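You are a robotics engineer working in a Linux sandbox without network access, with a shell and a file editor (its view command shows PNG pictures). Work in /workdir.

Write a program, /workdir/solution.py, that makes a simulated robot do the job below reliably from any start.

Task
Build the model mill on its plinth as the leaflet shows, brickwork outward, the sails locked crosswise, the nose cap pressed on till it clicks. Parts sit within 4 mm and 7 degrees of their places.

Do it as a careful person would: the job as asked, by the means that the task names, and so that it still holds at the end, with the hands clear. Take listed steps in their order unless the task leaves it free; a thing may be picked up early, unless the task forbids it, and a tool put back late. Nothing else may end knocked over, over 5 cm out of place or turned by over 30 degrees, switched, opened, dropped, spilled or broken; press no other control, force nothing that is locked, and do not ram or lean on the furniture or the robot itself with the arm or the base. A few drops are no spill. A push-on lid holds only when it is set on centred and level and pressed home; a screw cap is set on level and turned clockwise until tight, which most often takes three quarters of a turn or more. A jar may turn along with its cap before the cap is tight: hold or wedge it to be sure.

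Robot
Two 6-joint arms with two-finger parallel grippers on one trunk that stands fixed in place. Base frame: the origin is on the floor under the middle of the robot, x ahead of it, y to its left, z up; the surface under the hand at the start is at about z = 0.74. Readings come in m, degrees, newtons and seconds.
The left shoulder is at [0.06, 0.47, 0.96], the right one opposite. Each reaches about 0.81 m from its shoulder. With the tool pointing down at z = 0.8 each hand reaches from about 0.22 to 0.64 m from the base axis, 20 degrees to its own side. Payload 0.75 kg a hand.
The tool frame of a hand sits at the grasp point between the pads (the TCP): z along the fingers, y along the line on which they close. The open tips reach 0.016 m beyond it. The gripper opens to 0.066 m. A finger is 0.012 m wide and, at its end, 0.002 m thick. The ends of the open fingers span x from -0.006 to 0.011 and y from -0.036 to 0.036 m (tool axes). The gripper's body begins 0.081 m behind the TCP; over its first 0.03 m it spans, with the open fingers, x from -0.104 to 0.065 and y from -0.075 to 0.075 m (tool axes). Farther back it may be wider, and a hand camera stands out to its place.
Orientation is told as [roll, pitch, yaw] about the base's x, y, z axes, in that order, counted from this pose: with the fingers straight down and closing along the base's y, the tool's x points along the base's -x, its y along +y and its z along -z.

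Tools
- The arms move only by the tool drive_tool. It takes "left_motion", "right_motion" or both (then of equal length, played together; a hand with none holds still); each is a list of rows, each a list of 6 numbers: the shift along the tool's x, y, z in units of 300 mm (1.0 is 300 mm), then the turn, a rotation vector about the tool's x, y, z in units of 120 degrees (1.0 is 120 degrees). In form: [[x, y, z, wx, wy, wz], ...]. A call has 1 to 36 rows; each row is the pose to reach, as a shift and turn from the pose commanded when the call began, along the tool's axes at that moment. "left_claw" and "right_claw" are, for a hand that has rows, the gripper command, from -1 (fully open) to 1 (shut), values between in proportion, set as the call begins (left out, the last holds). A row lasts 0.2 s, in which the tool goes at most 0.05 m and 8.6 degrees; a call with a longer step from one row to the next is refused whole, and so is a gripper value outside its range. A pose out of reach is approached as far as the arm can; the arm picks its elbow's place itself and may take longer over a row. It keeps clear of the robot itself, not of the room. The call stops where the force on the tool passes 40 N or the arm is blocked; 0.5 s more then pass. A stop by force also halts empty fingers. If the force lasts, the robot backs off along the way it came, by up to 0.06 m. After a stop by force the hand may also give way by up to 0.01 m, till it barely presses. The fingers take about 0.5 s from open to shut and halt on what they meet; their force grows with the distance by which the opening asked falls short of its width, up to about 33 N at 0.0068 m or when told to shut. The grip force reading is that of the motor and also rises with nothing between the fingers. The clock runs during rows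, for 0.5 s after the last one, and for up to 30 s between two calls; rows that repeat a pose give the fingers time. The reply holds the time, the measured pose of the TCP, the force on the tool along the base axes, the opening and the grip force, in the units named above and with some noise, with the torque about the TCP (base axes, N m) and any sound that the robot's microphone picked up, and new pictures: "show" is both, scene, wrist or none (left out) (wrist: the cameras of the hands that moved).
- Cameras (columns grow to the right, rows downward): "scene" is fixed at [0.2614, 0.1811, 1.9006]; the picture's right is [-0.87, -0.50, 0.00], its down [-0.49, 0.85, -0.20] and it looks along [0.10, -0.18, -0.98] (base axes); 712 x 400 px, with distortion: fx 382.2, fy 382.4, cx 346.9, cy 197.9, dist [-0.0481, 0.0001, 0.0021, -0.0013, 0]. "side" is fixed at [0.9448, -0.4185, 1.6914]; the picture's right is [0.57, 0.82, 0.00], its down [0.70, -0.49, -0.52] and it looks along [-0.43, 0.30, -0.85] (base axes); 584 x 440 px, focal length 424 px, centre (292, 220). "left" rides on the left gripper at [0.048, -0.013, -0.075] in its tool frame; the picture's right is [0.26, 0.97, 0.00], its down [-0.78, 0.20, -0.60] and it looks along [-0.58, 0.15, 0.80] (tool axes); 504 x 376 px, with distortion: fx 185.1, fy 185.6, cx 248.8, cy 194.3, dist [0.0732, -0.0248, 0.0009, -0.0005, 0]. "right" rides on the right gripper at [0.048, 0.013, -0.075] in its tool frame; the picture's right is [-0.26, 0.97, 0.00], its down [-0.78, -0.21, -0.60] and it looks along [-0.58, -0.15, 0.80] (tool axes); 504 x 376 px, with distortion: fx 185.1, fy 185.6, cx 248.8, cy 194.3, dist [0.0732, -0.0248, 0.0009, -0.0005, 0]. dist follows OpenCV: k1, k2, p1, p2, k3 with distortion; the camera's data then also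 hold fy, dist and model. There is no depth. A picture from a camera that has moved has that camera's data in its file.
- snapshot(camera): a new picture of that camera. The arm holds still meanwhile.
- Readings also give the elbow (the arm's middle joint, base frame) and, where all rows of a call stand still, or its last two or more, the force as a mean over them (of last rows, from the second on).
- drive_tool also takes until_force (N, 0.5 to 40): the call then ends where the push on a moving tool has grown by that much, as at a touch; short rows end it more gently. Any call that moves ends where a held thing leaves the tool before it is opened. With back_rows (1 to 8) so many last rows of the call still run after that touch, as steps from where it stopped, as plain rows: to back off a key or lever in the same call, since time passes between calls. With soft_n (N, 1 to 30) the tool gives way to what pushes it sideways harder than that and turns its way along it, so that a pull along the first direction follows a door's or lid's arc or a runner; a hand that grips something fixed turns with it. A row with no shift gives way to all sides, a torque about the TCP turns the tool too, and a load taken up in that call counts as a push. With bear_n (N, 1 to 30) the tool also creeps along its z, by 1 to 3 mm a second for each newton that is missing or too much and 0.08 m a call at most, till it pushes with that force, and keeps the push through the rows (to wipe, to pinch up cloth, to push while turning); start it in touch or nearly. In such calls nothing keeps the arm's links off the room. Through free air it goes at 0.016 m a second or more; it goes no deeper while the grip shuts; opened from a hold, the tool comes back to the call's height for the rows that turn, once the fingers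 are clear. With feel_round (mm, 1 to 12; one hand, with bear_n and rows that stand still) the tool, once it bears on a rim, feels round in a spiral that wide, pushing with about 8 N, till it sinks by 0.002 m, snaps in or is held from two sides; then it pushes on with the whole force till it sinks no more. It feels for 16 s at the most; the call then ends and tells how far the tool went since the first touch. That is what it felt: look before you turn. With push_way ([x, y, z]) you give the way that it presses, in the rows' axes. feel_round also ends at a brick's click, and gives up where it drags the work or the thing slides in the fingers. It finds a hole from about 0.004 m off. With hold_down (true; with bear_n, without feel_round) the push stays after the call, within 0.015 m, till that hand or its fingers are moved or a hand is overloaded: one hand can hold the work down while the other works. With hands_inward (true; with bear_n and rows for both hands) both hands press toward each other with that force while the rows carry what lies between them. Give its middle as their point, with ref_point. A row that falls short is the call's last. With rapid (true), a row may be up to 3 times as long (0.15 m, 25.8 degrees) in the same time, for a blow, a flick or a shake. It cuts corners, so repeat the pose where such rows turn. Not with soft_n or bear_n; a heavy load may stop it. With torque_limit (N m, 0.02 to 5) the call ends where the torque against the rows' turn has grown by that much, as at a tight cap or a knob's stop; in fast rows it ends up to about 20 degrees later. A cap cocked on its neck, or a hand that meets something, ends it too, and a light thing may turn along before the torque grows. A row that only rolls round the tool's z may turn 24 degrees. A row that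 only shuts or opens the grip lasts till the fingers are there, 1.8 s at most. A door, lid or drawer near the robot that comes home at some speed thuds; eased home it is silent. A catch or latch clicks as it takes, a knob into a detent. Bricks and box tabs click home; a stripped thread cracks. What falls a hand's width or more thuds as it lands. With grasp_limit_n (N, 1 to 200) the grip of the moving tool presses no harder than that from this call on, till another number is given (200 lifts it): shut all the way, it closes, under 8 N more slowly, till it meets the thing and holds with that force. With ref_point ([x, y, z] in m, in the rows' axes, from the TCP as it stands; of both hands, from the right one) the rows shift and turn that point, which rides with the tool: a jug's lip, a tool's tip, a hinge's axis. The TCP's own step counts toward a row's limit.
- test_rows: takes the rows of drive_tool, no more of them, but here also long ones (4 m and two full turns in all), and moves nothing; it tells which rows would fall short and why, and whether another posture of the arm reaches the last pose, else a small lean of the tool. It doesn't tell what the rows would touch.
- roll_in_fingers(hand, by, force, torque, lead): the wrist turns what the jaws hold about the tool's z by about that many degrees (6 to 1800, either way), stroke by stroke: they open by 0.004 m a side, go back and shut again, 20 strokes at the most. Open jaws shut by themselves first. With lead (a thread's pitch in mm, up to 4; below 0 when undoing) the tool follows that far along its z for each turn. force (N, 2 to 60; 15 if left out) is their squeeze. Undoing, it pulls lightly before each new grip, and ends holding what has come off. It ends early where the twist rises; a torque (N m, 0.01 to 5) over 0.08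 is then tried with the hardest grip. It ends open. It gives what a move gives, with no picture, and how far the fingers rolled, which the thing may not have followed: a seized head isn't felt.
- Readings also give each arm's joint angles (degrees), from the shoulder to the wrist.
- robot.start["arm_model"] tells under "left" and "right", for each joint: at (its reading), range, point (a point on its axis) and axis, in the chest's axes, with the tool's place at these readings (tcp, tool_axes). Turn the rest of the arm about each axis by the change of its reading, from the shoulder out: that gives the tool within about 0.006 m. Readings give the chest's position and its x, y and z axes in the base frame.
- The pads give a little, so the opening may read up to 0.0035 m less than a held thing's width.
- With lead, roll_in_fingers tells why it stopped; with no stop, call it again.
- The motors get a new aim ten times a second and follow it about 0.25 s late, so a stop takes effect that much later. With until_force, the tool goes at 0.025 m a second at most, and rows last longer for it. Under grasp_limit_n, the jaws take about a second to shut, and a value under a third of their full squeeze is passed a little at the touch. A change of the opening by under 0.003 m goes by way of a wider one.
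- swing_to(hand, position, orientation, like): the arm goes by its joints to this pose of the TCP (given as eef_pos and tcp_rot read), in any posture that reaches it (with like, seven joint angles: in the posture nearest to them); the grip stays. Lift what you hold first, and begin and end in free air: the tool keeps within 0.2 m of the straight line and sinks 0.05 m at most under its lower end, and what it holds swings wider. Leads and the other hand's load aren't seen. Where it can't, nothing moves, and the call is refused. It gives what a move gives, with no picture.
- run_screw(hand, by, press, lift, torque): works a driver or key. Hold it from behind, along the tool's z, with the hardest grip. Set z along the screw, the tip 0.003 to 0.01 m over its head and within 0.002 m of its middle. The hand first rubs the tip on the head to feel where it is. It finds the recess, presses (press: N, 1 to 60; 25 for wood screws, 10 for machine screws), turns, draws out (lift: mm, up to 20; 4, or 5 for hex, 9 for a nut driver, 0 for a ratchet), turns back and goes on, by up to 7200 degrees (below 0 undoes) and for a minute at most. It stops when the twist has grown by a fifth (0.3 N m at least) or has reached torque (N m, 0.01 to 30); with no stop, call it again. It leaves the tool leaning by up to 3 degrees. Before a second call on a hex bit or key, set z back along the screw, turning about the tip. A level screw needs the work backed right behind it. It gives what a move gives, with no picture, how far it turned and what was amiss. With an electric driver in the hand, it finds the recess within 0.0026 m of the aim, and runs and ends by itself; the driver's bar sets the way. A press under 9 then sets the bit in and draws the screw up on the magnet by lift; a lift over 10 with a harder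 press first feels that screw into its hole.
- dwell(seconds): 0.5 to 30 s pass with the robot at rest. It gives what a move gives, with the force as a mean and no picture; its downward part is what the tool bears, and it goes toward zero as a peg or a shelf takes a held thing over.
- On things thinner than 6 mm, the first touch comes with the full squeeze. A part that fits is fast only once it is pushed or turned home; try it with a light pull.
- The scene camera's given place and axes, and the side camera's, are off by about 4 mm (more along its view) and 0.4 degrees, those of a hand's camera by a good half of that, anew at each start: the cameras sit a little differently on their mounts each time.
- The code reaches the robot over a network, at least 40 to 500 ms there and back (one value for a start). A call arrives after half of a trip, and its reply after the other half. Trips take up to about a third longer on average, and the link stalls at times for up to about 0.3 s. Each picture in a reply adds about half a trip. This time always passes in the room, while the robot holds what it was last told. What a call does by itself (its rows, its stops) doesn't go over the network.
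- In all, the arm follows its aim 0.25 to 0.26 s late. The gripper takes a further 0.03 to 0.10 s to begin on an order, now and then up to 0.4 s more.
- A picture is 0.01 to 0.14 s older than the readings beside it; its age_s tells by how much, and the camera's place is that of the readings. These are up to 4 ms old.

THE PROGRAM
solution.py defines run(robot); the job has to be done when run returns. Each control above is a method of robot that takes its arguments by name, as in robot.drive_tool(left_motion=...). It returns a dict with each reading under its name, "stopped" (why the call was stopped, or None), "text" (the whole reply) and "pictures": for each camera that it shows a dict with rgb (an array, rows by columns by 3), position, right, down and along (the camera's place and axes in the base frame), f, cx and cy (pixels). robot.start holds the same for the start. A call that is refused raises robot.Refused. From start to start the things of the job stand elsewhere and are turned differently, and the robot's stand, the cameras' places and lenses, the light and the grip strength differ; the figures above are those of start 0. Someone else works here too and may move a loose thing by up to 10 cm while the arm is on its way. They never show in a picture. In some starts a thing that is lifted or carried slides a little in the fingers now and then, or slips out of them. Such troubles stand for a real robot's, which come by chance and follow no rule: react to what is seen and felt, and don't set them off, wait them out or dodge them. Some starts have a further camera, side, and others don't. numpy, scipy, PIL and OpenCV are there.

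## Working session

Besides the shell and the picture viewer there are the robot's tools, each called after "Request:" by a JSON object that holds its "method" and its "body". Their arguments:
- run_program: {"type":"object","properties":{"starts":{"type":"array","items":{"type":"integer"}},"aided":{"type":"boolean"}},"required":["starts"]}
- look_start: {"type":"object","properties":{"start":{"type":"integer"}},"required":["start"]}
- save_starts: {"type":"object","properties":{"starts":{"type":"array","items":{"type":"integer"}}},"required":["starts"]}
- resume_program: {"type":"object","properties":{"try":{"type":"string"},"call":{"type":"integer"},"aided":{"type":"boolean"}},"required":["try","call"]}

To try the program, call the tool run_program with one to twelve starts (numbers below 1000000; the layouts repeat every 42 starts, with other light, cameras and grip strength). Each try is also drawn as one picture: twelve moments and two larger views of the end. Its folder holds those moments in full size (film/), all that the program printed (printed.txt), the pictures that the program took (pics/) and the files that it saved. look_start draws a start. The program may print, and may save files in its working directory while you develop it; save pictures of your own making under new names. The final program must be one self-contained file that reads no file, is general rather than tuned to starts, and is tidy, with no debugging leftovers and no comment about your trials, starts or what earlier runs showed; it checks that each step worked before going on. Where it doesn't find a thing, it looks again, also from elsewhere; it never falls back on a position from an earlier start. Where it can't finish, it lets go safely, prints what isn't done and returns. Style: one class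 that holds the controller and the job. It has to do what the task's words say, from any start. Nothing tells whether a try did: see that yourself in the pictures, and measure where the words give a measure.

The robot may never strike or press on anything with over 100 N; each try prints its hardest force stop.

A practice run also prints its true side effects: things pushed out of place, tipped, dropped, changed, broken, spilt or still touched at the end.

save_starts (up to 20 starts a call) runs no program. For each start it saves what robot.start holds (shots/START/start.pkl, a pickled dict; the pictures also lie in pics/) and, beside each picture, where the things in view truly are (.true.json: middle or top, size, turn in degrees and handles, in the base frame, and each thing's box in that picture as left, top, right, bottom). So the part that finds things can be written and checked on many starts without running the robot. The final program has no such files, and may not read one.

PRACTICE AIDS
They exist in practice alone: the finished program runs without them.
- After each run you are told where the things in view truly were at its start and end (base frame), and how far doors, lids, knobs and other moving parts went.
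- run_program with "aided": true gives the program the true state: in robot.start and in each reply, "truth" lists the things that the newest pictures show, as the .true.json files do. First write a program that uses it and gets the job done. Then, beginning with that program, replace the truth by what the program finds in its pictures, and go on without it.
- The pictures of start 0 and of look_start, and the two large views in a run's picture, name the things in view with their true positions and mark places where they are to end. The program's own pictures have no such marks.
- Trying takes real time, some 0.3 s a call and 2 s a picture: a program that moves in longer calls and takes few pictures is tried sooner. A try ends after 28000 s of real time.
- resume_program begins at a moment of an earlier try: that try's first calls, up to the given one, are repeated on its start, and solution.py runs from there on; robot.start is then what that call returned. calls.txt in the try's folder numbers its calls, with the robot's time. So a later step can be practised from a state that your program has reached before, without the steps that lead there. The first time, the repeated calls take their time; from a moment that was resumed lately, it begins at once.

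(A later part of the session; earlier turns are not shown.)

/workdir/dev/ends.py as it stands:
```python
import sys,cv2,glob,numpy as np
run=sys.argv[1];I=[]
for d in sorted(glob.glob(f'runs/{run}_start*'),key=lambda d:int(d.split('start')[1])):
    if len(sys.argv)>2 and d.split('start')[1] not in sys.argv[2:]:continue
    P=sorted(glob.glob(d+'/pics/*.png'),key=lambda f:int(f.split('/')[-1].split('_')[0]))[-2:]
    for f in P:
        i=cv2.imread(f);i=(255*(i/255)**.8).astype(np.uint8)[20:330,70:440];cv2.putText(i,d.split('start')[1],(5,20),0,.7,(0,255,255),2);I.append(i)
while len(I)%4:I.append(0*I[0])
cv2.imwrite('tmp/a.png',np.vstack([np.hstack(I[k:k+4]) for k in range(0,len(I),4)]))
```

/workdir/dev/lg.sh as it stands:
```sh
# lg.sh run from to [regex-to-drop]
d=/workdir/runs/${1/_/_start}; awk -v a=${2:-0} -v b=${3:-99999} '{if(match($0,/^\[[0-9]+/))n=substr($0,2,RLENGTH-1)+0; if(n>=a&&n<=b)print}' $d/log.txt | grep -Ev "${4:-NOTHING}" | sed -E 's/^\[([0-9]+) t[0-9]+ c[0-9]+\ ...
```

Request:
{"method": "run_program", "body": {"starts": [126,128,136,138,144,151,153,160,162,163,164,165]}}

```text
start 126: the program ran to its end; ended at 2036 s after 1176 calls; force stops 0; side effects: none; picture: runs/026_start126/film.png
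truly, at the start (base frame, m): door wall middle [0.42, 0.265, 0.782], turned -30.0 degrees; window wall middle [0.42, 0.165, 0.782], turned -30.0 degrees; window wall middle [0.42, 0.215, 0.782], turned -30.0 degrees; window wall middle [0.42, 0.315, 0.782], turned -30.0 degrees; doorstep block middle [0.329, 0.284, 0.756], turned -169.0 degrees; gallery deck middle [0.56, 0.35, 0.768], turned 27.0 degrees; gallery railing middle [0.43, -0.255, 0.768], turned 0.0 degrees; gallery railing middle [0.43, -0.3, 0.768], turned 0.0 degrees; gallery railing middle [0.43, -0.345, 0.768], turned 0.0 degrees; gallery railing middle [0.43, -0.39, 0.768], turned 0.0 degrees; wide storey middle [0.63, 0.169, 0.778], turned 89.0 degrees; medium storey middle [0.403, -0.157, 0.778], turned 15.0 degrees; narrow storey middle [0.512, 0.171, 0.778], turned 10.0 degrees; mill head middle [0.559, -0.15, 0.767], turned -90.0 degrees; mill roof middle [0.66, 0.06, 0.771], turned 0.0 degrees; mill fantail middle [0.66, -0.045, 0.775], turned -90.0 degrees
truly, at the end (base frame, m): window wall middle [0.535, -0.044, 0.786], turned 0.0 degrees; doorstep block middle [0.477, -0.004, 0.768], turned -90.0 degrees; gallery deck middle [0.536, -0.005, 0.826], turned 90.0 degrees; gallery railing middle [0.477, -0.004, 0.833], turned -90.0 degrees; gallery railing middle [0.536, -0.064, 0.833], turned 180.0 degrees; gallery railing middle [0.537, 0.054, 0.833], turned 0.0 degrees; gallery railing middle [0.595, -0.006, 0.833], turned -91.0 degrees; wide storey middle [0.536, -0.005, 0.852], turned 0.0 degrees; medium storey middle [0.537, -0.005, 0.889], turned 90.0 degrees; narrow storey middle [0.537, -0.006, 0.926], turned 90.0 degrees; mill head middle [0.531, -0.006, 0.952], turned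 -90.0 degrees; mill roof middle [0.537, -0.006, 0.976], turned -90.0 degrees; mill fantail middle [0.591, -0.006, 0.972], turned 180.0 degrees; thrust bead middle [0.503, -0.005, 0.958], turned 90.0 degrees; brown sail stock middle [0.486, -0.006, 0.957], turned 88.0 degrees; pale sail stock middle [0.473, -0.005, 0.957], turned -92.0 degrees
The mill is built.

start 128: the program ran to its end; ended at 2044 s after 1116 calls; force stops 0; side effects: none; picture: runs/026_start128/film.png
truly, at the start (base frame, m): door wall middle [0.42, 0.265, 0.782], turned -30.0 degrees; window wall middle [0.42, 0.165, 0.782], turned -30.0 degrees; window wall middle [0.42, 0.215, 0.782], turned -30.0 degrees; window wall middle [0.42, 0.315, 0.782], turned -30.0 degrees; doorstep block middle [0.475, 0.406, 0.763], turned -58.0 degrees; gallery deck middle [0.665, 0.343, 0.768], turned -165.0 degrees; gallery railing middle [0.43, -0.255, 0.768], turned 0.0 degrees; gallery railing middle [0.43, -0.3, 0.768], turned 0.0 degrees; gallery railing middle [0.43, -0.345, 0.768], turned 0.0 degrees; gallery railing middle [0.43, -0.39, 0.768], turned 0.0 degrees; wide storey middle [0.577, 0.119, 0.778], turned -176.0 degrees; medium storey middle [0.403, -0.452, 0.773], turned 55.0 degrees; narrow storey middle [0.491, 0.336, 0.778], turned -95.0 degrees; mill head middle [0.559, -0.15, 0.767], turned -90.0 degrees; mill roof middle [0.397, 0.1, 0.77], turned 85.0 degrees; mill fantail middle [0.66, -0.045, 0.775], turned -90.0 degrees
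truly, at the end (base frame, m): door wall middle [0.496, -0.005, 0.787], turned -90.0 degrees; window wall middle [0.535, -0.044, 0.786], turned 0.0 degrees; window wall middle [0.535, 0.035, 0.786], turned 180.0 degrees; window wall middle [0.575, -0.005, 0.786], turned 90.0 degrees; doorstep block middle [0.478, -0.004, 0.768], turned -90.0 degrees; gallery deck middle [0.536, -0.005, 0.826], turned -90.0 degrees; gallery railing middle [0.537, 0.054, 0.833], turned 0.0 degrees; gallery railing middle [0.477, -0.005, 0.833], turned -90.0 degrees; gallery railing middle [0.536, -0.064, 0.833], turned 180.0 degrees; gallery railing middle [0.595, -0.004, 0.833], turned -90.0 degrees; wide storey middle [0.536, -0.004, 0.853], turned -90.0 degrees; medium storey middle [0.536, -0.004, 0.889], turned 180.0 degrees; narrow storey middle [0.536, -0.004, 0.926], turned 180.0 degrees; mill head middle [0.53, -0.003, 0.952], turned -90.0 degrees; mill roof middle [0.537, -0.004, 0.976], turned 90.0 degrees; mill fantail middle [0.59, -0.004, 0.972], turned 0.0 degrees
The mill is built.

start 136: the program ran to its end; ended at 2263 s after 1235 calls; force stops 0; side effects: none; picture: runs/026_start136/film.png
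truly, at the start (base frame, m): door wall middle [0.42, 0.265, 0.782], turned -30.0 degrees; window wall middle [0.42, 0.165, 0.782], turned -30.0 degrees; window wall middle [0.42, 0.215, 0.782], turned -30.0 degrees; window wall middle [0.42, 0.315, 0.782], turned -30.0 degrees; doorstep block middle [0.333, 0.426, 0.751], turned 97.0 degrees; gallery deck middle [0.588, 0.318, 0.768], turned -147.0 degrees; gallery railing middle [0.43, -0.255, 0.768], turned 0.0 degrees; gallery railing middle [0.43, -0.3, 0.768], turned 0.0 degrees; gallery railing middle [0.43, -0.345, 0.768], turned 0.0 degrees; gallery railing middle [0.43, -0.39, 0.768], turned 0.0 degrees; wide storey middle [0.383, -0.017, 0.778], turned -135.0 degrees; medium storey middle [0.357, -0.153, 0.778], turned 162.0 degrees; narrow storey middle [0.54, 0.16, 0.778], turned -90.0 degrees; mill head middle [0.559, -0.15, 0.767], turned -90.0 degrees; mill roof middle [0.655, 0.02, 0.771], turned -25.0 degrees; mill fantail middle [0.66, -0.045, 0.775], turned -90.0 degrees
truly, at the end (base frame, m): window wall middle [0.535, -0.044, 0.786], turned 0.0 degrees; doorstep block middle [0.477, -0.005, 0.768], turned -90.0 degrees; gallery deck middle [0.535, -0.005, 0.826], turned 180.0 degrees; gallery railing middle [0.594, -0.005, 0.833], turned -90.0 degrees; gallery railing middle [0.476, -0.005, 0.833], turned -90.0 degrees; gallery railing middle [0.536, -0.064, 0.833], turned 180.0 degrees; gallery railing middle [0.535, 0.054, 0.833], turned 0.0 degrees; wide storey middle [0.535, -0.005, 0.852], turned -91.0 degrees; medium storey middle [0.535, -0.005, 0.889], turned 89.0 degrees; narrow storey middle [0.535, -0.005, 0.926], turned 0.0 degrees; mill head middle [0.528, -0.005, 0.952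], turned -90.0 degrees; mill roof middle [0.534, -0.005, 0.976], turned -90.0 degrees; mill fantail middle [0.588, -0.005, 0.972], turned 0.0 degrees; thrust bead middle [0.5, -0.006, 0.957], turned -92.0 degrees; brown sail stock middle [0.483, -0.005, 0.957], turned 90.0 degrees; pale sail stock middle [0.471, -0.005, 0.957], turned -93.0 degrees
The mill is built.

start 138: the program ran to its end; ended at 1838 s after 1118 calls; force stops 0; side effects: none; picture: runs/026_start138/film.png
truly, at the start (base frame, m): door wall middle [0.42, 0.265, 0.782], turned -30.0 degrees; window wall middle [0.42, 0.165, 0.782], turned -30.0 degrees; window wall middle [0.42, 0.215, 0.782], turned -30.0 degrees; window wall middle [0.42, 0.315, 0.782], turned -30.0 degrees; doorstep block middle [0.443, 0.445, 0.754], turned -126.0 degrees; gallery deck middle [0.682, 0.317, 0.768], turned 124.0 degrees; gallery railing middle [0.43, -0.255, 0.768], turned 0.0 degrees; gallery railing middle [0.43, -0.3, 0.768], turned 0.0 degrees; gallery railing middle [0.43, -0.345, 0.768], turned 0.0 degrees; gallery railing middle [0.43, -0.39, 0.768], turned 0.0 degrees; wide storey middle [0.566, 0.132, 0.778], turned 139.0 degrees; medium storey middle [0.431, -0.189, 0.778], turned 25.0 degrees; narrow storey middle [0.389, 0.102, 0.778], turned 110.0 degrees; mill head middle [0.559, -0.15, 0.767], turned -90.0 degrees; mill roof middle [0.382, -0.034, 0.77], turned 177.0 degrees; mill fantail middle [0.66, -0.045, 0.775], turned -90.0 degrees
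truly, at the end (base frame, m): door wall middle [0.496, -0.005, 0.786], turned -90.0 degrees; window wall middle [0.535, 0.035, 0.786], turned 180.0 degrees; window wall middle [0.575, -0.005, 0.787], turned 90.0 degrees; window wall middle [0.535, -0.044, 0.786], turned 0.0 degrees; doorstep block middle [0.477, -0.005, 0.768], turned -90.0 degrees; gallery deck middle [0.538, -0.004, 0.826], turned 0.0 degrees; gallery railing middle [0.479, -0.004, 0.833], turned -90.0 degrees; gallery railing middle [0.538, -0.063, 0.833], turned 179.0 degrees; gallery railing middle [0.537, 0.055, 0.833], turned 0.0 degrees; gallery railing middle [0.596, -0.005, 0.833], turned -90.0 degrees; wide storey middle [0.538, -0.005, 0.853], turned 180.0 degrees; medium storey middle [0.538, -0.005, 0.89], turned 0.0 degrees; narrow storey middle [0.538, -0.005, 0.926], turned 90.0 degrees; mill head middle [0.532, -0.005, 0.952], turned -91.0 degrees; mill roof middle [0.538, -0.005, 0.976], turned 89.0 degrees; mill fantail middle [0.592, -0.005, 0.973], turned 179.0 degrees
The mill is built.

start 144: the program ran to its end; ended at 1639 s after 994 calls; force stops 0; side effects: none; picture: runs/026_start144/film.png
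truly, at the start (base frame, m): door wall middle [0.32, 0.265, 0.782], turned -30.0 degrees; window wall middle [0.32, 0.165, 0.782], turned -30.0 degrees; window wall middle [0.32, 0.215, 0.782], turned -30.0 degrees; window wall middle [0.32, 0.315, 0.782], turned -30.0 degrees; doorstep block middle [0.39, 0.429, 0.752], turned -72.0 degrees; gallery deck middle [0.559, 0.357, 0.768], turned 123.0 degrees; gallery railing middle [0.33, -0.255, 0.768], turned 0.0 degrees; gallery railing middle [0.33, -0.3, 0.768], turned 0.0 degrees; gallery railing middle [0.33, -0.345, 0.768], turned 0.0 degrees; gallery railing middle [0.33, -0.39, 0.768], turned 0.0 degrees; wide storey middle [0.56, 0.187, 0.778], turned -139.0 degrees; medium storey middle [0.267, -0.138, 0.778], turned -33.0 degrees; narrow storey middle [0.398, 0.145, 0.778], turned 154.0 degrees; mill head middle [0.459, -0.15, 0.767], turned -90.0 degrees; mill roof middle [0.548, 0.026, 0.771], turned -177.0 degrees; mill fantail middle [0.56, -0.045, 0.775], turned -90.0 degrees
truly, at the end (base frame, m): door wall middle [0.396, -0.004, 0.786], turned -90.0 degrees; window wall middle [0.435, -0.044, 0.786], turned 0.0 degrees; window wall middle [0.436, 0.035, 0.786], turned 179.0 degrees; window wall middle [0.475, -0.005, 0.786], turned 90.0 degrees; doorstep block middle [0.377, -0.004, 0.768], turned -90.0 degrees; gallery deck middle [0.435, -0.004, 0.826], turned -1.0 degrees; gallery railing middle [0.437, 0.055, 0.833], turned 179.0 degrees; gallery railing middle [0.434, -0.063, 0.833], turned -1.0 degrees; gallery railing middle [0.377, -0.003, 0.833], turned -91.0 degrees; gallery railing middle [0.494, -0.005, 0.833], turned -91.0 degrees; wide storey middle [0.435, -0.004, 0.852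], turned 88.0 degrees; medium storey middle [0.436, -0.004, 0.889], turned 177.0 degrees; narrow storey middle [0.436, -0.004, 0.926], turned 88.0 degrees; mill head middle [0.429, -0.004, 0.952], turned -91.0 degrees; mill roof middle [0.435, -0.005, 0.976], turned 89.0 degrees; mill fantail middle [0.489, -0.005, 0.973], turned 179.0 degrees
The mill is built.

start 151: the program ran to its end; ended at 1936 s after 1146 calls; force stops 0; side effects: none; picture: runs/026_start151/film.png
truly, at the start (base frame, m): door wall middle [0.37, 0.315, 0.782], turned -30.0 degrees; window wall middle [0.37, 0.215, 0.782], turned -30.0 degrees; window wall middle [0.37, 0.265, 0.782], turned -30.0 degrees; window wall middle [0.37, 0.365, 0.782], turned -30.0 degrees; doorstep block middle [0.449, 0.24, 0.763], turned 35.0 degrees; gallery deck middle [0.508, 0.429, 0.768], turned 90.0 degrees; gallery railing middle [0.38, -0.205, 0.768], turned 0.0 degrees; gallery railing middle [0.38, -0.25, 0.768], turned 0.0 degrees; gallery railing middle [0.38, -0.295, 0.768], turned 0.0 degrees; gallery railing middle [0.38, -0.34, 0.768], turned 0.0 degrees; wide storey middle [0.565, 0.206, 0.778], turned 10.0 degrees; medium storey middle [0.453, -0.402, 0.773], turned 102.0 degrees; narrow storey middle [0.335, 0.007, 0.778], turned 151.0 degrees; mill head middle [0.509, -0.1, 0.767], turned -90.0 degrees; mill roof middle [0.356, 0.151, 0.77], turned -108.0 degrees; mill fantail middle [0.61, 0.005, 0.775], turned -90.0 degrees
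truly, at the end (base frame, m): window wall middle [0.485, 0.006, 0.786], turned 0.0 degrees; doorstep block middle [0.427, 0.045, 0.768], turned -90.0 degrees; gallery deck middle [0.486, 0.046, 0.826], turned 90.0 degrees; gallery railing middle [0.545, 0.046, 0.833], turned -90.0 degrees; gallery railing middle [0.427, 0.046, 0.833], turned -90.0 degrees; gallery railing middle [0.486, -0.013, 0.833], turned 180.0 degrees; gallery railing middle [0.486, 0.104, 0.833], turned 0.0 degrees; wide storey middle [0.486, 0.046, 0.852], turned 0.0 degrees; medium storey middle [0.486, 0.046, 0.889], turned -90.0 degrees; narrow storey middle [0.485, 0.046, 0.926], turned 180.0 degrees; mill head middle [0.478, 0.045, 0.952], turned -90.0 degrees; mill roof middle [0.485, 0.045, 0.976], turned -90.0 degrees; mill fantail middle [0.539, 0.045, 0.972], turned 180.0 degrees; thrust bead middle [0.451, 0.045, 0.957], turned -90.0 degrees; brown sail stock middle [0.434, 0.045, 0.957], turned -92.0 degrees; pale sail stock middle [0.421, 0.045, 0.957], turned -90.0 degrees
The mill is built.

start 153: the program ran to its end; ended at 2003 s after 1189 calls; force stops 0; side effects: none; picture: runs/026_start153/film.png
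truly, at the start (base frame, m): door wall middle [0.42, 0.365, 0.782], turned -30.0 degrees; window wall middle [0.42, 0.265, 0.782], turned -30.0 degrees; window wall middle [0.42, 0.315, 0.782], turned -30.0 degrees; window wall middle [0.42, 0.415, 0.782], turned -30.0 degrees; doorstep block middle [0.415, 0.541, 0.752], turned 127.0 degrees; gallery deck middle [0.591, 0.491, 0.768], turned 91.0 degrees; gallery railing middle [0.43, -0.155, 0.768], turned 0.0 degrees; gallery railing middle [0.43, -0.2, 0.768], turned 0.0 degrees; gallery railing middle [0.43, -0.245, 0.768], turned 0.0 degrees; gallery railing middle [0.43, -0.29, 0.768], turned 0.0 degrees; wide storey middle [0.578, 0.351, 0.778], turned 104.0 degrees; medium storey middle [0.395, -0.019, 0.778], turned 8.0 degrees; narrow storey middle [0.662, 0.251, 0.778], turned -134.0 degrees; mill head middle [0.559, -0.05, 0.767], turned -90.0 degrees; mill roof middle [0.66, 0.16, 0.771], turned 0.0 degrees; mill fantail middle [0.66, 0.055, 0.775], turned -90.0 degrees
truly, at the end (base frame, m): doorstep block middle [0.475, 0.096, 0.768], turned -90.0 degrees; gallery deck middle [0.533, 0.097, 0.826], turned 90.0 degrees; gallery railing middle [0.534, 0.038, 0.833], turned 0.0 degrees; gallery railing middle [0.592, 0.098, 0.833], turned -90.0 degrees; gallery railing middle [0.474, 0.097, 0.833], turned 90.0 degrees; gallery railing middle [0.533, 0.156, 0.833], turned 0.0 degrees; wide storey middle [0.534, 0.097, 0.852], turned 91.0 degrees; medium storey middle [0.534, 0.097, 0.889], turned 91.0 degrees; narrow storey middle [0.534, 0.097, 0.926], turned -89.0 degrees; mill head middle [0.527, 0.097, 0.952], turned -90.0 degrees; mill roof middle [0.534, 0.097, 0.976], turned 90.0 degrees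; mill fantail middle [0.587, 0.097, 0.972], turned -180.0 degrees; thrust bead middle [0.5, 0.097, 0.957], turned 90.0 degrees; brown sail stock middle [0.482, 0.097, 0.957], turned -92.0 degrees; pale sail stock middle [0.47, 0.097, 0.957], turned -90.0 degrees; nose cap middle [0.45, 0.097, 0.958], turned 90.0 degrees
The mill is built.

start 160: the program ran to its end; ended at 1806 s after 1131 calls; force stops 0; side effects: none; picture: runs/026_start160/film.png
truly, at the start (base frame, m): door wall middle [0.37, 0.315, 0.782], turned -30.0 degrees; window wall middle [0.37, 0.215, 0.782], turned -30.0 degrees; window wall middle [0.37, 0.265, 0.782], turned -30.0 degrees; window wall middle [0.37, 0.365, 0.782], turned -30.0 degrees; doorstep block middle [0.474, 0.353, 0.763], turned 166.0 degrees; gallery deck middle [0.608, 0.365, 0.768], turned -161.0 degrees; gallery railing middle [0.38, -0.205, 0.768], turned 0.0 degrees; gallery railing middle [0.38, -0.25, 0.768], turned 0.0 degrees; gallery railing middle [0.38, -0.295, 0.768], turned 0.0 degrees; gallery railing middle [0.38, -0.34, 0.768], turned 0.0 degrees; wide storey middle [0.616, 0.203, 0.778], turned -91.0 degrees; medium storey middle [0.363, 0.029, 0.778], turned 93.0 degrees; narrow storey middle [0.465, 0.166, 0.778], turned 174.0 degrees; mill head middle [0.509, -0.1, 0.767], turned -90.0 degrees; mill roof middle [0.447, 0.288, 0.77], turned 154.0 degrees; mill fantail middle [0.61, 0.005, 0.775], turned -90.0 degrees
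truly, at the end (base frame, m): door wall middle [0.446, 0.045, 0.786], turned -90.0 degrees; window wall middle [0.485, 0.006, 0.786], turned 0.0 degrees; window wall middle [0.485, 0.084, 0.786], turned -180.0 degrees; window wall middle [0.524, 0.045, 0.786], turned 90.0 degrees; doorstep block middle [0.427, 0.045, 0.768], turned -90.0 degrees; gallery deck middle [0.486, 0.046, 0.826], turned -180.0 degrees; gallery railing middle [0.486, 0.104, 0.833], turned 0.0 degrees; gallery railing middle [0.427, 0.045, 0.833], turned -90.0 degrees; gallery railing middle [0.486, -0.013, 0.833], turned -179.0 degrees; gallery railing middle [0.545, 0.046, 0.833], turned -90.0 degrees; wide storey middle [0.486, 0.046, 0.852], turned -90.0 degrees; medium storey middle [0.485, 0.046, 0.889], turned 90.0 degrees; narrow storey middle [0.485, 0.046, 0.926], turned -90.0 degrees; mill head middle [0.478, 0.045, 0.952], turned -90.0 degrees; mill roof middle [0.484, 0.046, 0.976], turned 90.0 degrees; mill fantail middle [0.538, 0.045, 0.972], turned 180.0 degrees
The mill is built.

start 162: the program ran to its end; ended at 1521 s after 889 calls; force stops 0; side effects: none; picture: runs/026_start162/film.png
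truly, at the start (base frame, m): door wall middle [0.37, 0.315, 0.782], turned -30.0 degrees; window wall middle [0.37, 0.215, 0.782], turned -30.0 degrees; window wall middle [0.37, 0.265, 0.782], turned -30.0 degrees; window wall middle [0.37, 0.365, 0.782], turned -30.0 degrees; doorstep block middle [0.288, 0.443, 0.754], turned -60.0 degrees; gallery deck middle [0.452, 0.503, 0.763], turned 109.0 degrees; gallery railing middle [0.38, -0.205, 0.768], turned 0.0 degrees; gallery railing middle [0.38, -0.25, 0.768], turned 0.0 degrees; gallery railing middle [0.38, -0.295, 0.768], turned 0.0 degrees; gallery railing middle [0.38, -0.34, 0.768], turned 0.0 degrees; wide storey middle [0.59, 0.21, 0.778], turned -90.0 degrees; medium storey middle [0.36, -0.077, 0.778], turned -141.0 degrees; narrow storey middle [0.489, 0.17, 0.778], turned 69.0 degrees; mill head middle [0.509, -0.1, 0.767], turned -90.0 degrees; mill roof middle [0.613, 0.06, 0.77], turned 67.0 degrees; mill fantail middle [0.61, 0.005, 0.775], turned -90.0 degrees
truly, at the end (base frame, m): window wall middle [0.485, 0.006, 0.786], turned 0.0 degrees; doorstep block middle [0.427, 0.046, 0.768], turned -90.0 degrees; gallery deck middle [0.485, 0.045, 0.826], turned 0.0 degrees; gallery railing middle [0.426, 0.045, 0.833], turned -90.0 degrees; gallery railing middle [0.486, 0.104, 0.833], turned -1.0 degrees; gallery railing middle [0.485, -0.014, 0.833], turned 180.0 degrees; gallery railing middle [0.544, 0.045, 0.833], turned -90.0 degrees; wide storey middle [0.485, 0.045, 0.852], turned -90.0 degrees; medium storey middle [0.485, 0.045, 0.889], turned -90.0 degrees; narrow storey middle [0.485, 0.045, 0.926], turned -180.0 degrees; mill head middle [0.478, 0.045, 0.952], turned -89.0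 degrees; mill roof middle [0.616, 0.051, 0.77], turned 52.0 degrees; mill fantail middle [0.539, 0.046, 0.972], turned 1.0 degrees; thrust bead middle [0.35, 0.125, 0.757], turned -27.0 degrees; brown sail stock middle [0.699, -0.228, 0.751], turned 173.0 degrees; pale sail stock middle [0.476, -0.333, 0.762], turned -89.0 degrees
Not done: roof, ring, dark sail, light sail, nose cap.

start 163: the program ran to its end; ended at 1592 s after 944 calls; force stops 0; side effects: none; picture: runs/026_start163/film.png
truly, at the start (base frame, m): door wall middle [0.42, 0.265, 0.782], turned -30.0 degrees; window wall middle [0.42, 0.165, 0.782], turned -30.0 degrees; window wall middle [0.42, 0.215, 0.782], turned -30.0 degrees; window wall middle [0.42, 0.315, 0.782], turned -30.0 degrees; doorstep block middle [0.373, 0.451, 0.752], turned 22.0 degrees; gallery deck middle [0.596, 0.341, 0.768], turned 66.0 degrees; gallery railing middle [0.43, -0.255, 0.768], turned 0.0 degrees; gallery railing middle [0.43, -0.3, 0.768], turned 0.0 degrees; gallery railing middle [0.43, -0.345, 0.768], turned 0.0 degrees; gallery railing middle [0.43, -0.39, 0.768], turned 0.0 degrees; wide storey middle [0.585, 0.145, 0.778], turned -139.0 degrees; medium storey middle [0.417, -0.089, 0.778], turned -11.0 degrees; narrow storey middle [0.495, 0.179, 0.778], turned -16.0 degrees; mill head middle [0.559, -0.15, 0.767], turned -90.0 degrees; mill roof middle [0.653, 0.015, 0.771], turned -83.0 degrees; mill fantail middle [0.66, -0.045, 0.775], turned -90.0 degrees
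truly, at the end (base frame, m): door wall middle [0.496, -0.005, 0.786], turned -90.0 degrees; window wall middle [0.535, -0.044, 0.786], turned 0.0 degrees; window wall middle [0.534, 0.034, 0.786], turned 180.0 degrees; window wall middle [0.574, -0.005, 0.786], turned 90.0 degrees; doorstep block middle [0.477, -0.005, 0.768], turned -90.0 degrees; gallery deck middle [0.535, -0.005, 0.826], turned 0.0 degrees; gallery railing middle [0.476, -0.005, 0.833], turned -90.0 degrees; gallery railing middle [0.535, -0.064, 0.833], turned 180.0 degrees; gallery railing middle [0.535, 0.054, 0.833], turned 0.0 degrees; gallery railing middle [0.594, -0.005, 0.833], turned -90.0 degrees; wide storey middle [0.535, -0.005, 0.852], turned -90.0 degrees; medium storey middle [0.535, -0.005, 0.889], turned 1.0 degrees; narrow storey middle [0.535, -0.005, 0.926], turned 91.0 degrees; mill head middle [0.528, -0.005, 0.952], turned -89.0 degrees; mill roof middle [0.681, 0.007, 0.77], turned -68.0 degrees; mill fantail middle [0.588, -0.004, 0.972], turned 0.0 degrees
Not done: roof, ring, dark sail, light sail, nose cap.

start 164: the program ran to its end; ended at 1897 s after 973 calls; force stops 0; side effects: none; picture: runs/026_start164/film.png
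truly, at the start (base frame, m): door wall middle [0.32, 0.315, 0.782], turned -30.0 degrees; window wall middle [0.32, 0.215, 0.782], turned -30.0 degrees; window wall middle [0.32, 0.265, 0.782], turned -30.0 degrees; window wall middle [0.32, 0.365, 0.782], turned -30.0 degrees; doorstep block middle [0.405, 0.262, 0.763], turned -72.0 degrees; gallery deck middle [0.468, 0.388, 0.768], turned 69.0 degrees; gallery railing middle [0.33, -0.205, 0.768], turned 0.0 degrees; gallery railing middle [0.33, -0.25, 0.768], turned 0.0 degrees; gallery railing middle [0.33, -0.295, 0.768], turned 0.0 degrees; gallery railing middle [0.33, -0.34, 0.768], turned 0.0 degrees; wide storey middle [0.611, 0.314, 0.775], turned -11.0 degrees; medium storey middle [0.32, -0.115, 0.778], turned -90.0 degrees; narrow storey middle [0.312, 0.055, 0.778], turned -157.0 degrees; mill head middle [0.459, -0.1, 0.767], turned -90.0 degrees; mill roof middle [0.519, 0.181, 0.77], turned 174.0 degrees; mill fantail middle [0.56, 0.005, 0.775], turned -90.0 degrees
truly, at the end (base frame, m): door wall middle [0.396, 0.045, 0.786], turned -90.0 degrees; window wall middle [0.436, 0.006, 0.786], turned 0.0 degrees; window wall middle [0.474, 0.045, 0.786], turned 90.0 degrees; window wall middle [0.435, 0.084, 0.786], turned -180.0 degrees; doorstep block middle [0.377, 0.045, 0.768], turned -90.0 degrees; gallery deck middle [0.436, 0.046, 0.826], turned -90.0 degrees; gallery railing middle [0.495, 0.047, 0.833], turned -89.0 degrees; gallery railing middle [0.377, 0.045, 0.833], turned -89.0 degrees; gallery railing middle [0.436, -0.013, 0.833], turned -180.0 degrees; gallery railing middle [0.436, 0.105, 0.833], turned 0.0 degrees; wide storey middle [0.436, 0.046, 0.852], turned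 -90.0 degrees; medium storey middle [0.436, 0.046, 0.889], turned 90.0 degrees; narrow storey middle [0.437, 0.046, 0.926], turned -180.0 degrees; mill head middle [0.43, 0.046, 0.952], turned -90.0 degrees; mill roof middle [0.436, 0.046, 0.976], turned -90.0 degrees; mill fantail middle [0.491, 0.046, 0.972], turned -180.0 degrees
The mill is built.

start 165: the program ran to its end; ended at 1585 s after 1009 calls; force stops 0; side effects: none; picture: runs/026_start165/film.png
truly, at the start (base frame, m): door wall middle [0.37, 0.315, 0.782], turned -30.0 degrees; window wall middle [0.37, 0.215, 0.782], turned -30.0 degrees; window wall middle [0.37, 0.265, 0.782], turned -30.0 degrees; window wall middle [0.37, 0.365, 0.782], turned -30.0 degrees; doorstep block middle [0.418, 0.511, 0.752], turned 14.0 degrees; gallery deck middle [0.617, 0.369, 0.768], turned -21.0 degrees; gallery railing middle [0.38, -0.205, 0.768], turned 0.0 degrees; gallery railing middle [0.38, -0.25, 0.768], turned 0.0 degrees; gallery railing middle [0.38, -0.295, 0.768], turned 0.0 degrees; gallery railing middle [0.38, -0.34, 0.768], turned 0.0 degrees; wide storey middle [0.619, 0.203, 0.778], turned -86.0 degrees; medium storey middle [0.314, -0.021, 0.778], turned 23.0 degrees; narrow storey middle [0.314, 0.074, 0.778], turned 159.0 degrees; mill head middle [0.509, -0.1, 0.767], turned -90.0 degrees; mill roof middle [0.61, 0.11, 0.771], turned 0.0 degrees; mill fantail middle [0.61, 0.005, 0.775], turned -90.0 degrees
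truly, at the end (base frame, m): door wall middle [0.445, 0.045, 0.786], turned -90.0 degrees; window wall middle [0.524, 0.046, 0.786], turned 90.0 degrees; window wall middle [0.484, 0.085, 0.786], turned -180.0 degrees; window wall middle [0.485, 0.006, 0.786], turned 0.0 degrees; doorstep block middle [0.427, 0.046, 0.768], turned -90.0 degrees; gallery deck middle [0.485, 0.045, 0.826], turned -90.0 degrees; gallery railing middle [0.544, 0.045, 0.833], turned -91.0 degrees; gallery railing middle [0.426, 0.046, 0.833], turned -90.0 degrees; gallery railing middle [0.485, -0.014, 0.833], turned 179.0 degrees; gallery railing middle [0.486, 0.104, 0.833], turned -1.0 degrees; wide storey middle [0.485, 0.046, 0.852], turned 179.0 degrees; medium storey middle [0.486, 0.046, 0.889], turned -90.0 degrees; narrow storey middle [0.486, 0.046, 0.926], turned 0.0 degrees; mill head middle [0.479, 0.046, 0.952], turned -90.0 degrees; mill roof middle [0.486, 0.046, 0.976], turned 90.0 degrees; mill fantail middle [0.539, 0.047, 0.972], turned 1.0 degrees
The mill is built.
```

```bash
cd /workdir; for s in 126 128 136 138 144 151 153 160 162 163 164 165; do echo "== $s"; grep -E "TROUBLE|END|SURVEY|SOUND|REFUSED" runs/026_start$s/log.txt | cut -c1-170; done; python3 dev/ends.py 026
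```

```text
== 126
[87 t189 c66] SURVEY leftwall:0.67
   SOUND 1161 heard: snap
[1176 t2036 c266] END 20 nose cap 272
== 128
[72 t128 c40] SURVEY medistor:0.63
[620 t1157 c120] TROUBLE the front railing does not go in add/fit/fit/pass_gate
   SOUND 1101 heard: snap
[1116 t2044 c194] END 20 nose cap 265
== 136
[73 t155 c58] SURVEY leftwall:0.64 door:0.60 fronrail:0.67 widestor:0.69 medistor:0.61
[246 t488 c96] TROUBLE the right window wall does not sit in its place add/fit/fit
[551 t1044 c141] TROUBLE the left arm has no free way add/fetch/change_grasp/change_grasp/take/take/close_on/travel
   SOUND 1219 heard: snap
[1235 t2262 c252] END 20 nose cap 277
== 138
[71 t113 c29] SURVEY 
[914 t1529 c149] TROUBLE the ring does not go home add/fit/fit/press_home
   SOUND 1102 heard: snap
[1118 t1838 c183] END 20 nose cap 267
== 144
[69 t109 c34] SURVEY 
   SOUND 978 heard: snap
[994 t1639 c162] END 20 nose cap 263
== 151
[68 t109 c34] SURVEY doorwall:0.65
[205 t350 c64] TROUBLE the left arm does not reach that far add/fit/fit/pass_gate/line_up/settle/glide/follow
[238 t426 c70] TROUBLE the door wall is not where the hand is add/fetch/change_grasp/change_grasp/take/take/close_on
[404 t712 c90] TROUBLE the doorstep does not sit in its place add/fit/fit
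   SOUND 1130 heard: snap
[1146 t1936 c195] END 20 nose cap 275
== 153
[70 t112 c41] SURVEY door:0.66
[204 t368 c71] TROUBLE the left arm does not reach that far add/fit/fit/pass_gate/line_up/settle/glide/follow
[221 t410 c75] TROUBLE the door wall is not where the hand is add/fetch/change_grasp/change_grasp/take/take/close_on
[520 t904 c107] TROUBLE the right railing does not sit in its place add/fit/fit
   SOUND 1174 heard: snap
[1189 t2003 c201] END 20 nose cap 264
== 160
[72 t145 c56] SURVEY door:0.66 deck:0.69 widestor:0.65 nosecap:0.64
[265 t460 c88] TROUBLE a pose was out of reach add/fit/fit/let_go/back_off/follow/send/check_move
[804 t1313 c157] TROUBLE the fingers missed the fantail add/fetch/pick_up/take/take/close_on
   SOUND 1116 heard: snap
[1131 t1806 c207] END 20 nose cap 262
== 162
[69 t108 c46] SURVEY medistor:0.70
[110 t219 c67] TROUBLE the fingers missed the roof add/look_ahead/pick_up/take/take/close_on
[132 t261 c74] TROUBLE the roof left the left hand add/look_ahead/pick_up/take/take/draw_out/glide/follow/send/check_move
[846 t1395 c163] TROUBLE no grasp was found for the roof add/fetch/pick_up/choose_pick
[850 t1408 c167] TROUBLE no grasp was found for the roof add/fetch/pick_up/choose_pick
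[854 t1420 c172] TROUBLE no grasp was found for the roof add/fetch/pick_up/choose_pick
[858 t1430 c177] TROUBLE no grasp was found for the roof add/fetch/pick_up/choose_pick
[863 t1446 c181] TROUBLE no grasp was found for the roof add/fetch/pick_up/choose_pick
[867 t1456 c186] TROUBLE no grasp was found for the roof add/fetch/pick_up/choose_pick
[871 t1467 c190] TROUBLE no grasp was found for the roof add/fetch/pick_up/choose_pick
[875 t1476 c194] TROUBLE no grasp was found for the roof add/fetch/pick_up/choose_pick
[880 t1489 c198] TROUBLE no grasp was found for the roof add/fetch/pick_up/choose_pick
[887 t1512 c202] TROUBLE no grasp was found for the roof add/fetch/pick_up/choose_pick
[889 t1521 c202] END 15 fantail 276
== 163
[88 t180 c64] SURVEY leftwall:0.67 door:0.65 widestor:0.65
[132 t273 c82] TROUBLE the fingers missed the roof add/look_ahead/pick_up/take/take/close_on
[139 t292 c90] TROUBLE no grasp was found for the roof add/look_ahead/pick_up/choose_pick
[508 t844 c135] TROUBLE the back railing does not sit in its place add/fit/fit
[897 t1476 c190] TROUBLE no grasp was found for the roof add/fetch/pick_up/choose_pick
[901 t1486 c193] TROUBLE no grasp was found for the roof add/fetch/pick_up/choose_pick
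[906 t1497 c197] TROUBLE no grasp was found for the roof add/fetch/pick_up/choose_pick
[911 t1511 c200] TROUBLE no grasp was found for the roof add/fetch/pick_up/choose_pick
[917 t1526 c202] TROUBLE no grasp was found for the roof add/fetch/pick_up/choose_pick
[921 t1534 c204] TROUBLE no grasp was found for the roof add/fetch/pick_up/choose_pick
[925 t1544 c207] TROUBLE no grasp was found for the roof add/fetch/pick_up/choose_pick
[931 t1560 c209] TROUBLE no grasp was found for the roof add/fetch/pick_up/choose_pick
[935 t1568 c212] TROUBLE no grasp was found for the roof add/fetch/pick_up/choose_pick
[940 t1579 c214] TROUBLE no grasp was found for the roof add/fetch/pick_up/choose_pick
[944 t1592 c214] END 15 fantail 272
== 164
[70 t133 c33] SURVEY 
   SOUND 958 heard: snap
[973 t1897 c149] END 20 nose cap 267
== 165
[69 t102 c45] SURVEY door:0.68 widestor:0.69
   SOUND 994 heard: snap
[1009 t1585 c177] END 20 nose cap 265
```

View /workdir/tmp/a.png

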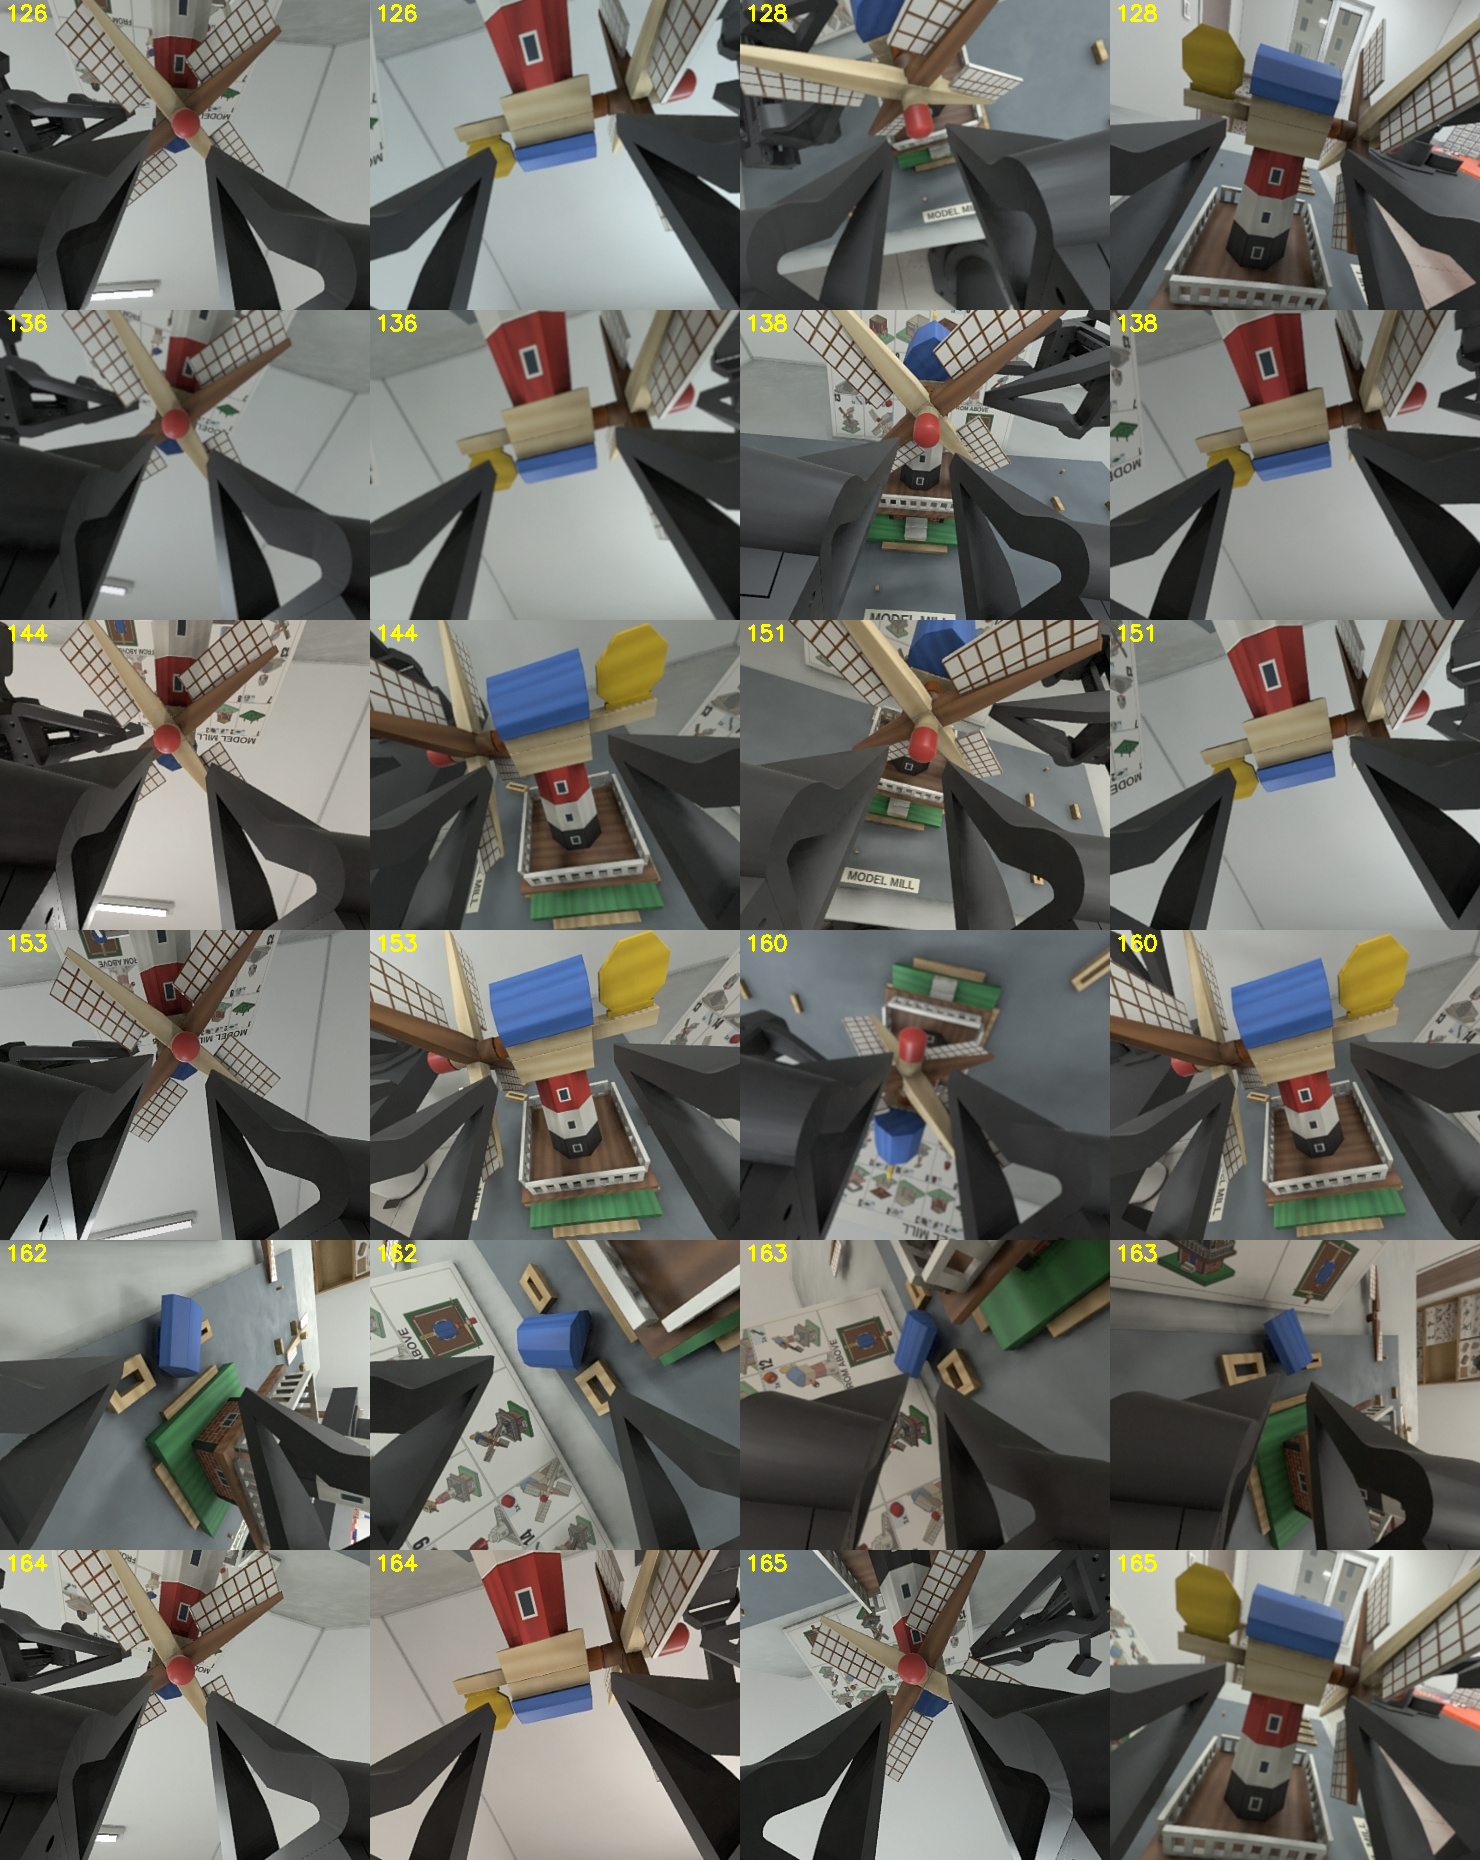

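```bash
cd /workdir && bash dev/lg.sh 026_162 69 150 'xxx' | cut -c1-190; echo; bash dev/lg.sh 026_163 88 150 'xxx' | cut -c1-190; cat dev/show.py
```

```text
69 look s
69 look s
69 look l
69 look l
69 look l
69 look l
69 look l leftwall:.38 doorwall:.41
69 look l
69 look l
69 look l
69 look l
69 look r
69 look r
69 look r
69 look r
69 look r
69 look r
69 look r
69 look r
69 look r
69 SURVEY medistor:0.70
69 STEP back window wall
69 take right fantail cost 19.2 w 40 slant 0 at [0 0 18.5] dir [.5 -.4 -.8]
73 look r fant:.78
75 look r fant:.81
77 look r fant:.82
83 drawn 0 [-2.41  1.02  8.18]
84 drawn .7 [ 1.06 09 15.3 ]
86 look r fant:.78
86 took gap 36.1 36.1 [.1 0 -1.3 1.2 -3.7 2.2]
86 change lay [70.8 -325.6 6.4] up [-.2 .9 .3]
88 look r plin:.42 fant:.57
95 look l
98 look l
98 look l roof:.87
98 look l roof:.93
98 inspect roof .88 [0 .1 .2 -.7 -.2 .1] at [138 15.5 19.1] up [0 .5 .9]
98 take left roof cost 19.4 w 45 slant 0 at [-16 4 14] dir [.6 -.4 -.7]
102 look l head:.27 roof:.76
105 look l roof:.69
107 look l roof:.70
110 took gap 39.3 39.3 
110 TROUBLE the fingers missed the roof add/look_ahead/pick_up/take/take/close_on
112 STEP back window wall
114 look l roof:.28
117 look l roof:.23
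117 look l roof:.83
117 look l roof:.93
117 inspect roof .86 [2.2 -2.8 1.8 -.2 -4.9 -8] at [138 12 19.1] up [0 .5 .9]
117 take left roof cost 19.5 w 45 slant 0 at [-16 4 14] dir [.6 -.4 -.7]
121 look l head:.25 roof:.75
124 look l head:.30 roof:.72
126 look l roof:.62
132 took gap 41.5 .2 
132 TROUBLE the roof left the left hand add/look_ahead/pick_up/take/take/draw_out/glide/follow/send/check_move
132 STEP back window wall
132 take left back window wall cost 2.4 w 6 slant 0 at [0 0 41] dir [-.5 0 -.9]
136 look l backwall:.90
138 look l backwall:.88
140 look l backwall:.87
142 drawn 0 [ .76 -.65 15.29]
144 look l backwall:.79
144 took gap 4.9 4.9 [-.4 0 -.2 .1 .5 -.1]
144 fit back window wall left [-32.3 52.9 57 -35.5 55.8 -104.2]
149 look r plin:.77 backwall:.73
150 look l plin:.83 backwall:.79

88 look l mat:.49
88 look l door:.80
88 look l mat:.49 door:.83
88 inspect doorstep .79 [0 -.1 -.4 .1 0 .1] at [-152.1 455.8 1.1] up [0 0 1]
88 SURVEY leftwall:0.67 door:0.65 widestor:0.65
88 STEP back window wall
88 take right fantail cost 22.6 w 40 slant 0 at [0 0 18.5] dir [.4 -.6 -.7]
92 look r fant:.81
95 look r fant:.79
99 look r fant:.61
103 drawn 0 [-1.89  1.61 10.79]
104 drawn .7 [ 2.29 -1.1  17.36]
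106 look r fant:.80
106 took gap 37.9 36.2 [-2.4 -.4 -3.2 -5 4.6 7.1]
106 change lay [-111.7 113.2 6.5] up [-.2 .9 .3]
111 look r fant:.85
118 look l
120 look l
120 look l roof:.86
120 look l roof:.69
120 inspect roof .75 [.2 -.2 -.2 -.2 0 -.1] at [128.4 19.6 19.5] up [0 0 1]
120 take left roof cost 25.4 w 45 slant 0 at [-17.1 4.8 15.4] dir [.6 -.4 -.7]
124 look l roof:.80
126 look l roof:.75
128 look l roof:.60
132 took gap .1 .1 
132 TROUBLE the fingers missed the roof add/look_ahead/pick_up/take/take/close_on
134 STEP back window wall
137 look l roof:.09
139 look l roof:.09
139 look l roof:.91
139 look l roof:.65
139 inspect roof .76 [25.5 -7 .6 -6.3 38.8 -160.5] at [156.3 12 18.8] up [0 -.5 .9]
139 TROUBLE no grasp was found for the roof add/look_ahead/pick_up/choose_pick
139 STEP back window wall
139 take left left window wall cost 10.9 w 6 slant 0 at [21 0 41] dir [-.3 0 -1]
142 look l plin:.40 leftwall:.87
144 look l leftwall:.86
146 look l leftwall:.86
150 drawn 0 [ 2.24 -.98 12.66]
# show.py run n[:x,y,w,h,scale][o] ...   raw pictures (o: overlay) of call numbers
import sys,pickle,cv2,numpy as np,glob
d=glob.glob('/workdir/runs/'+sys.argv[1].replace('_','_start'))[0];f=open(d+'/calls.pkl','rb');L=[]
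while 1:
    try:c=pickle.load(f)
    except Exception:break
    if isinstance(c[2],dict):L.append(c)
n0=L[0][1].get('n',0)
I=[]
for a in sys.argv[2:]:
    o=a.endswith('o');a=a.rstrip('o');n,*c=a.split(':');n=int(n)
    im=cv2.imread(f'{d}/ov/{n:04d}.jpg') if o else (255*(cv2.imdecode(list(L[n-n0][2]['pictures'].values())[0]['rgb'],1)[...,::-1]/255)**.8).astype(np.uint8);k=2 if o else 1
    x,y,w,h,s=map(float,c[0].split(',')) if c else (0,0,im.shape[1]/k,im.shape[0]/k,1)
    im=cv2.resize(im[int(y*k):int((y+h)*k),int(x*k):int((x+w)*k)],None,fx=s/k,fy=s/k,interpolation=cv2.INTER_CUBIC if s>k else cv2.INTER_AREA);cv2.putText(im,str(n),(3,14),0,.5,(0,255,255),1);I.append(im)
h=max(i.shape[0] for i in I);w=max(i.shape[1] for i in I);cols=min(len(I),max(1,1520//w));O=np.zeros((h*-(-len(I)//cols),w*cols,3),np.uint8)
for k,i in enumerate(I):O[k//cols*h:k//cols*h+i.shape[0],k%cols*w:k%cols*w+i.shape[1]]=i
cv2.imwrite('/workdir/tmp/a.png',O)
```

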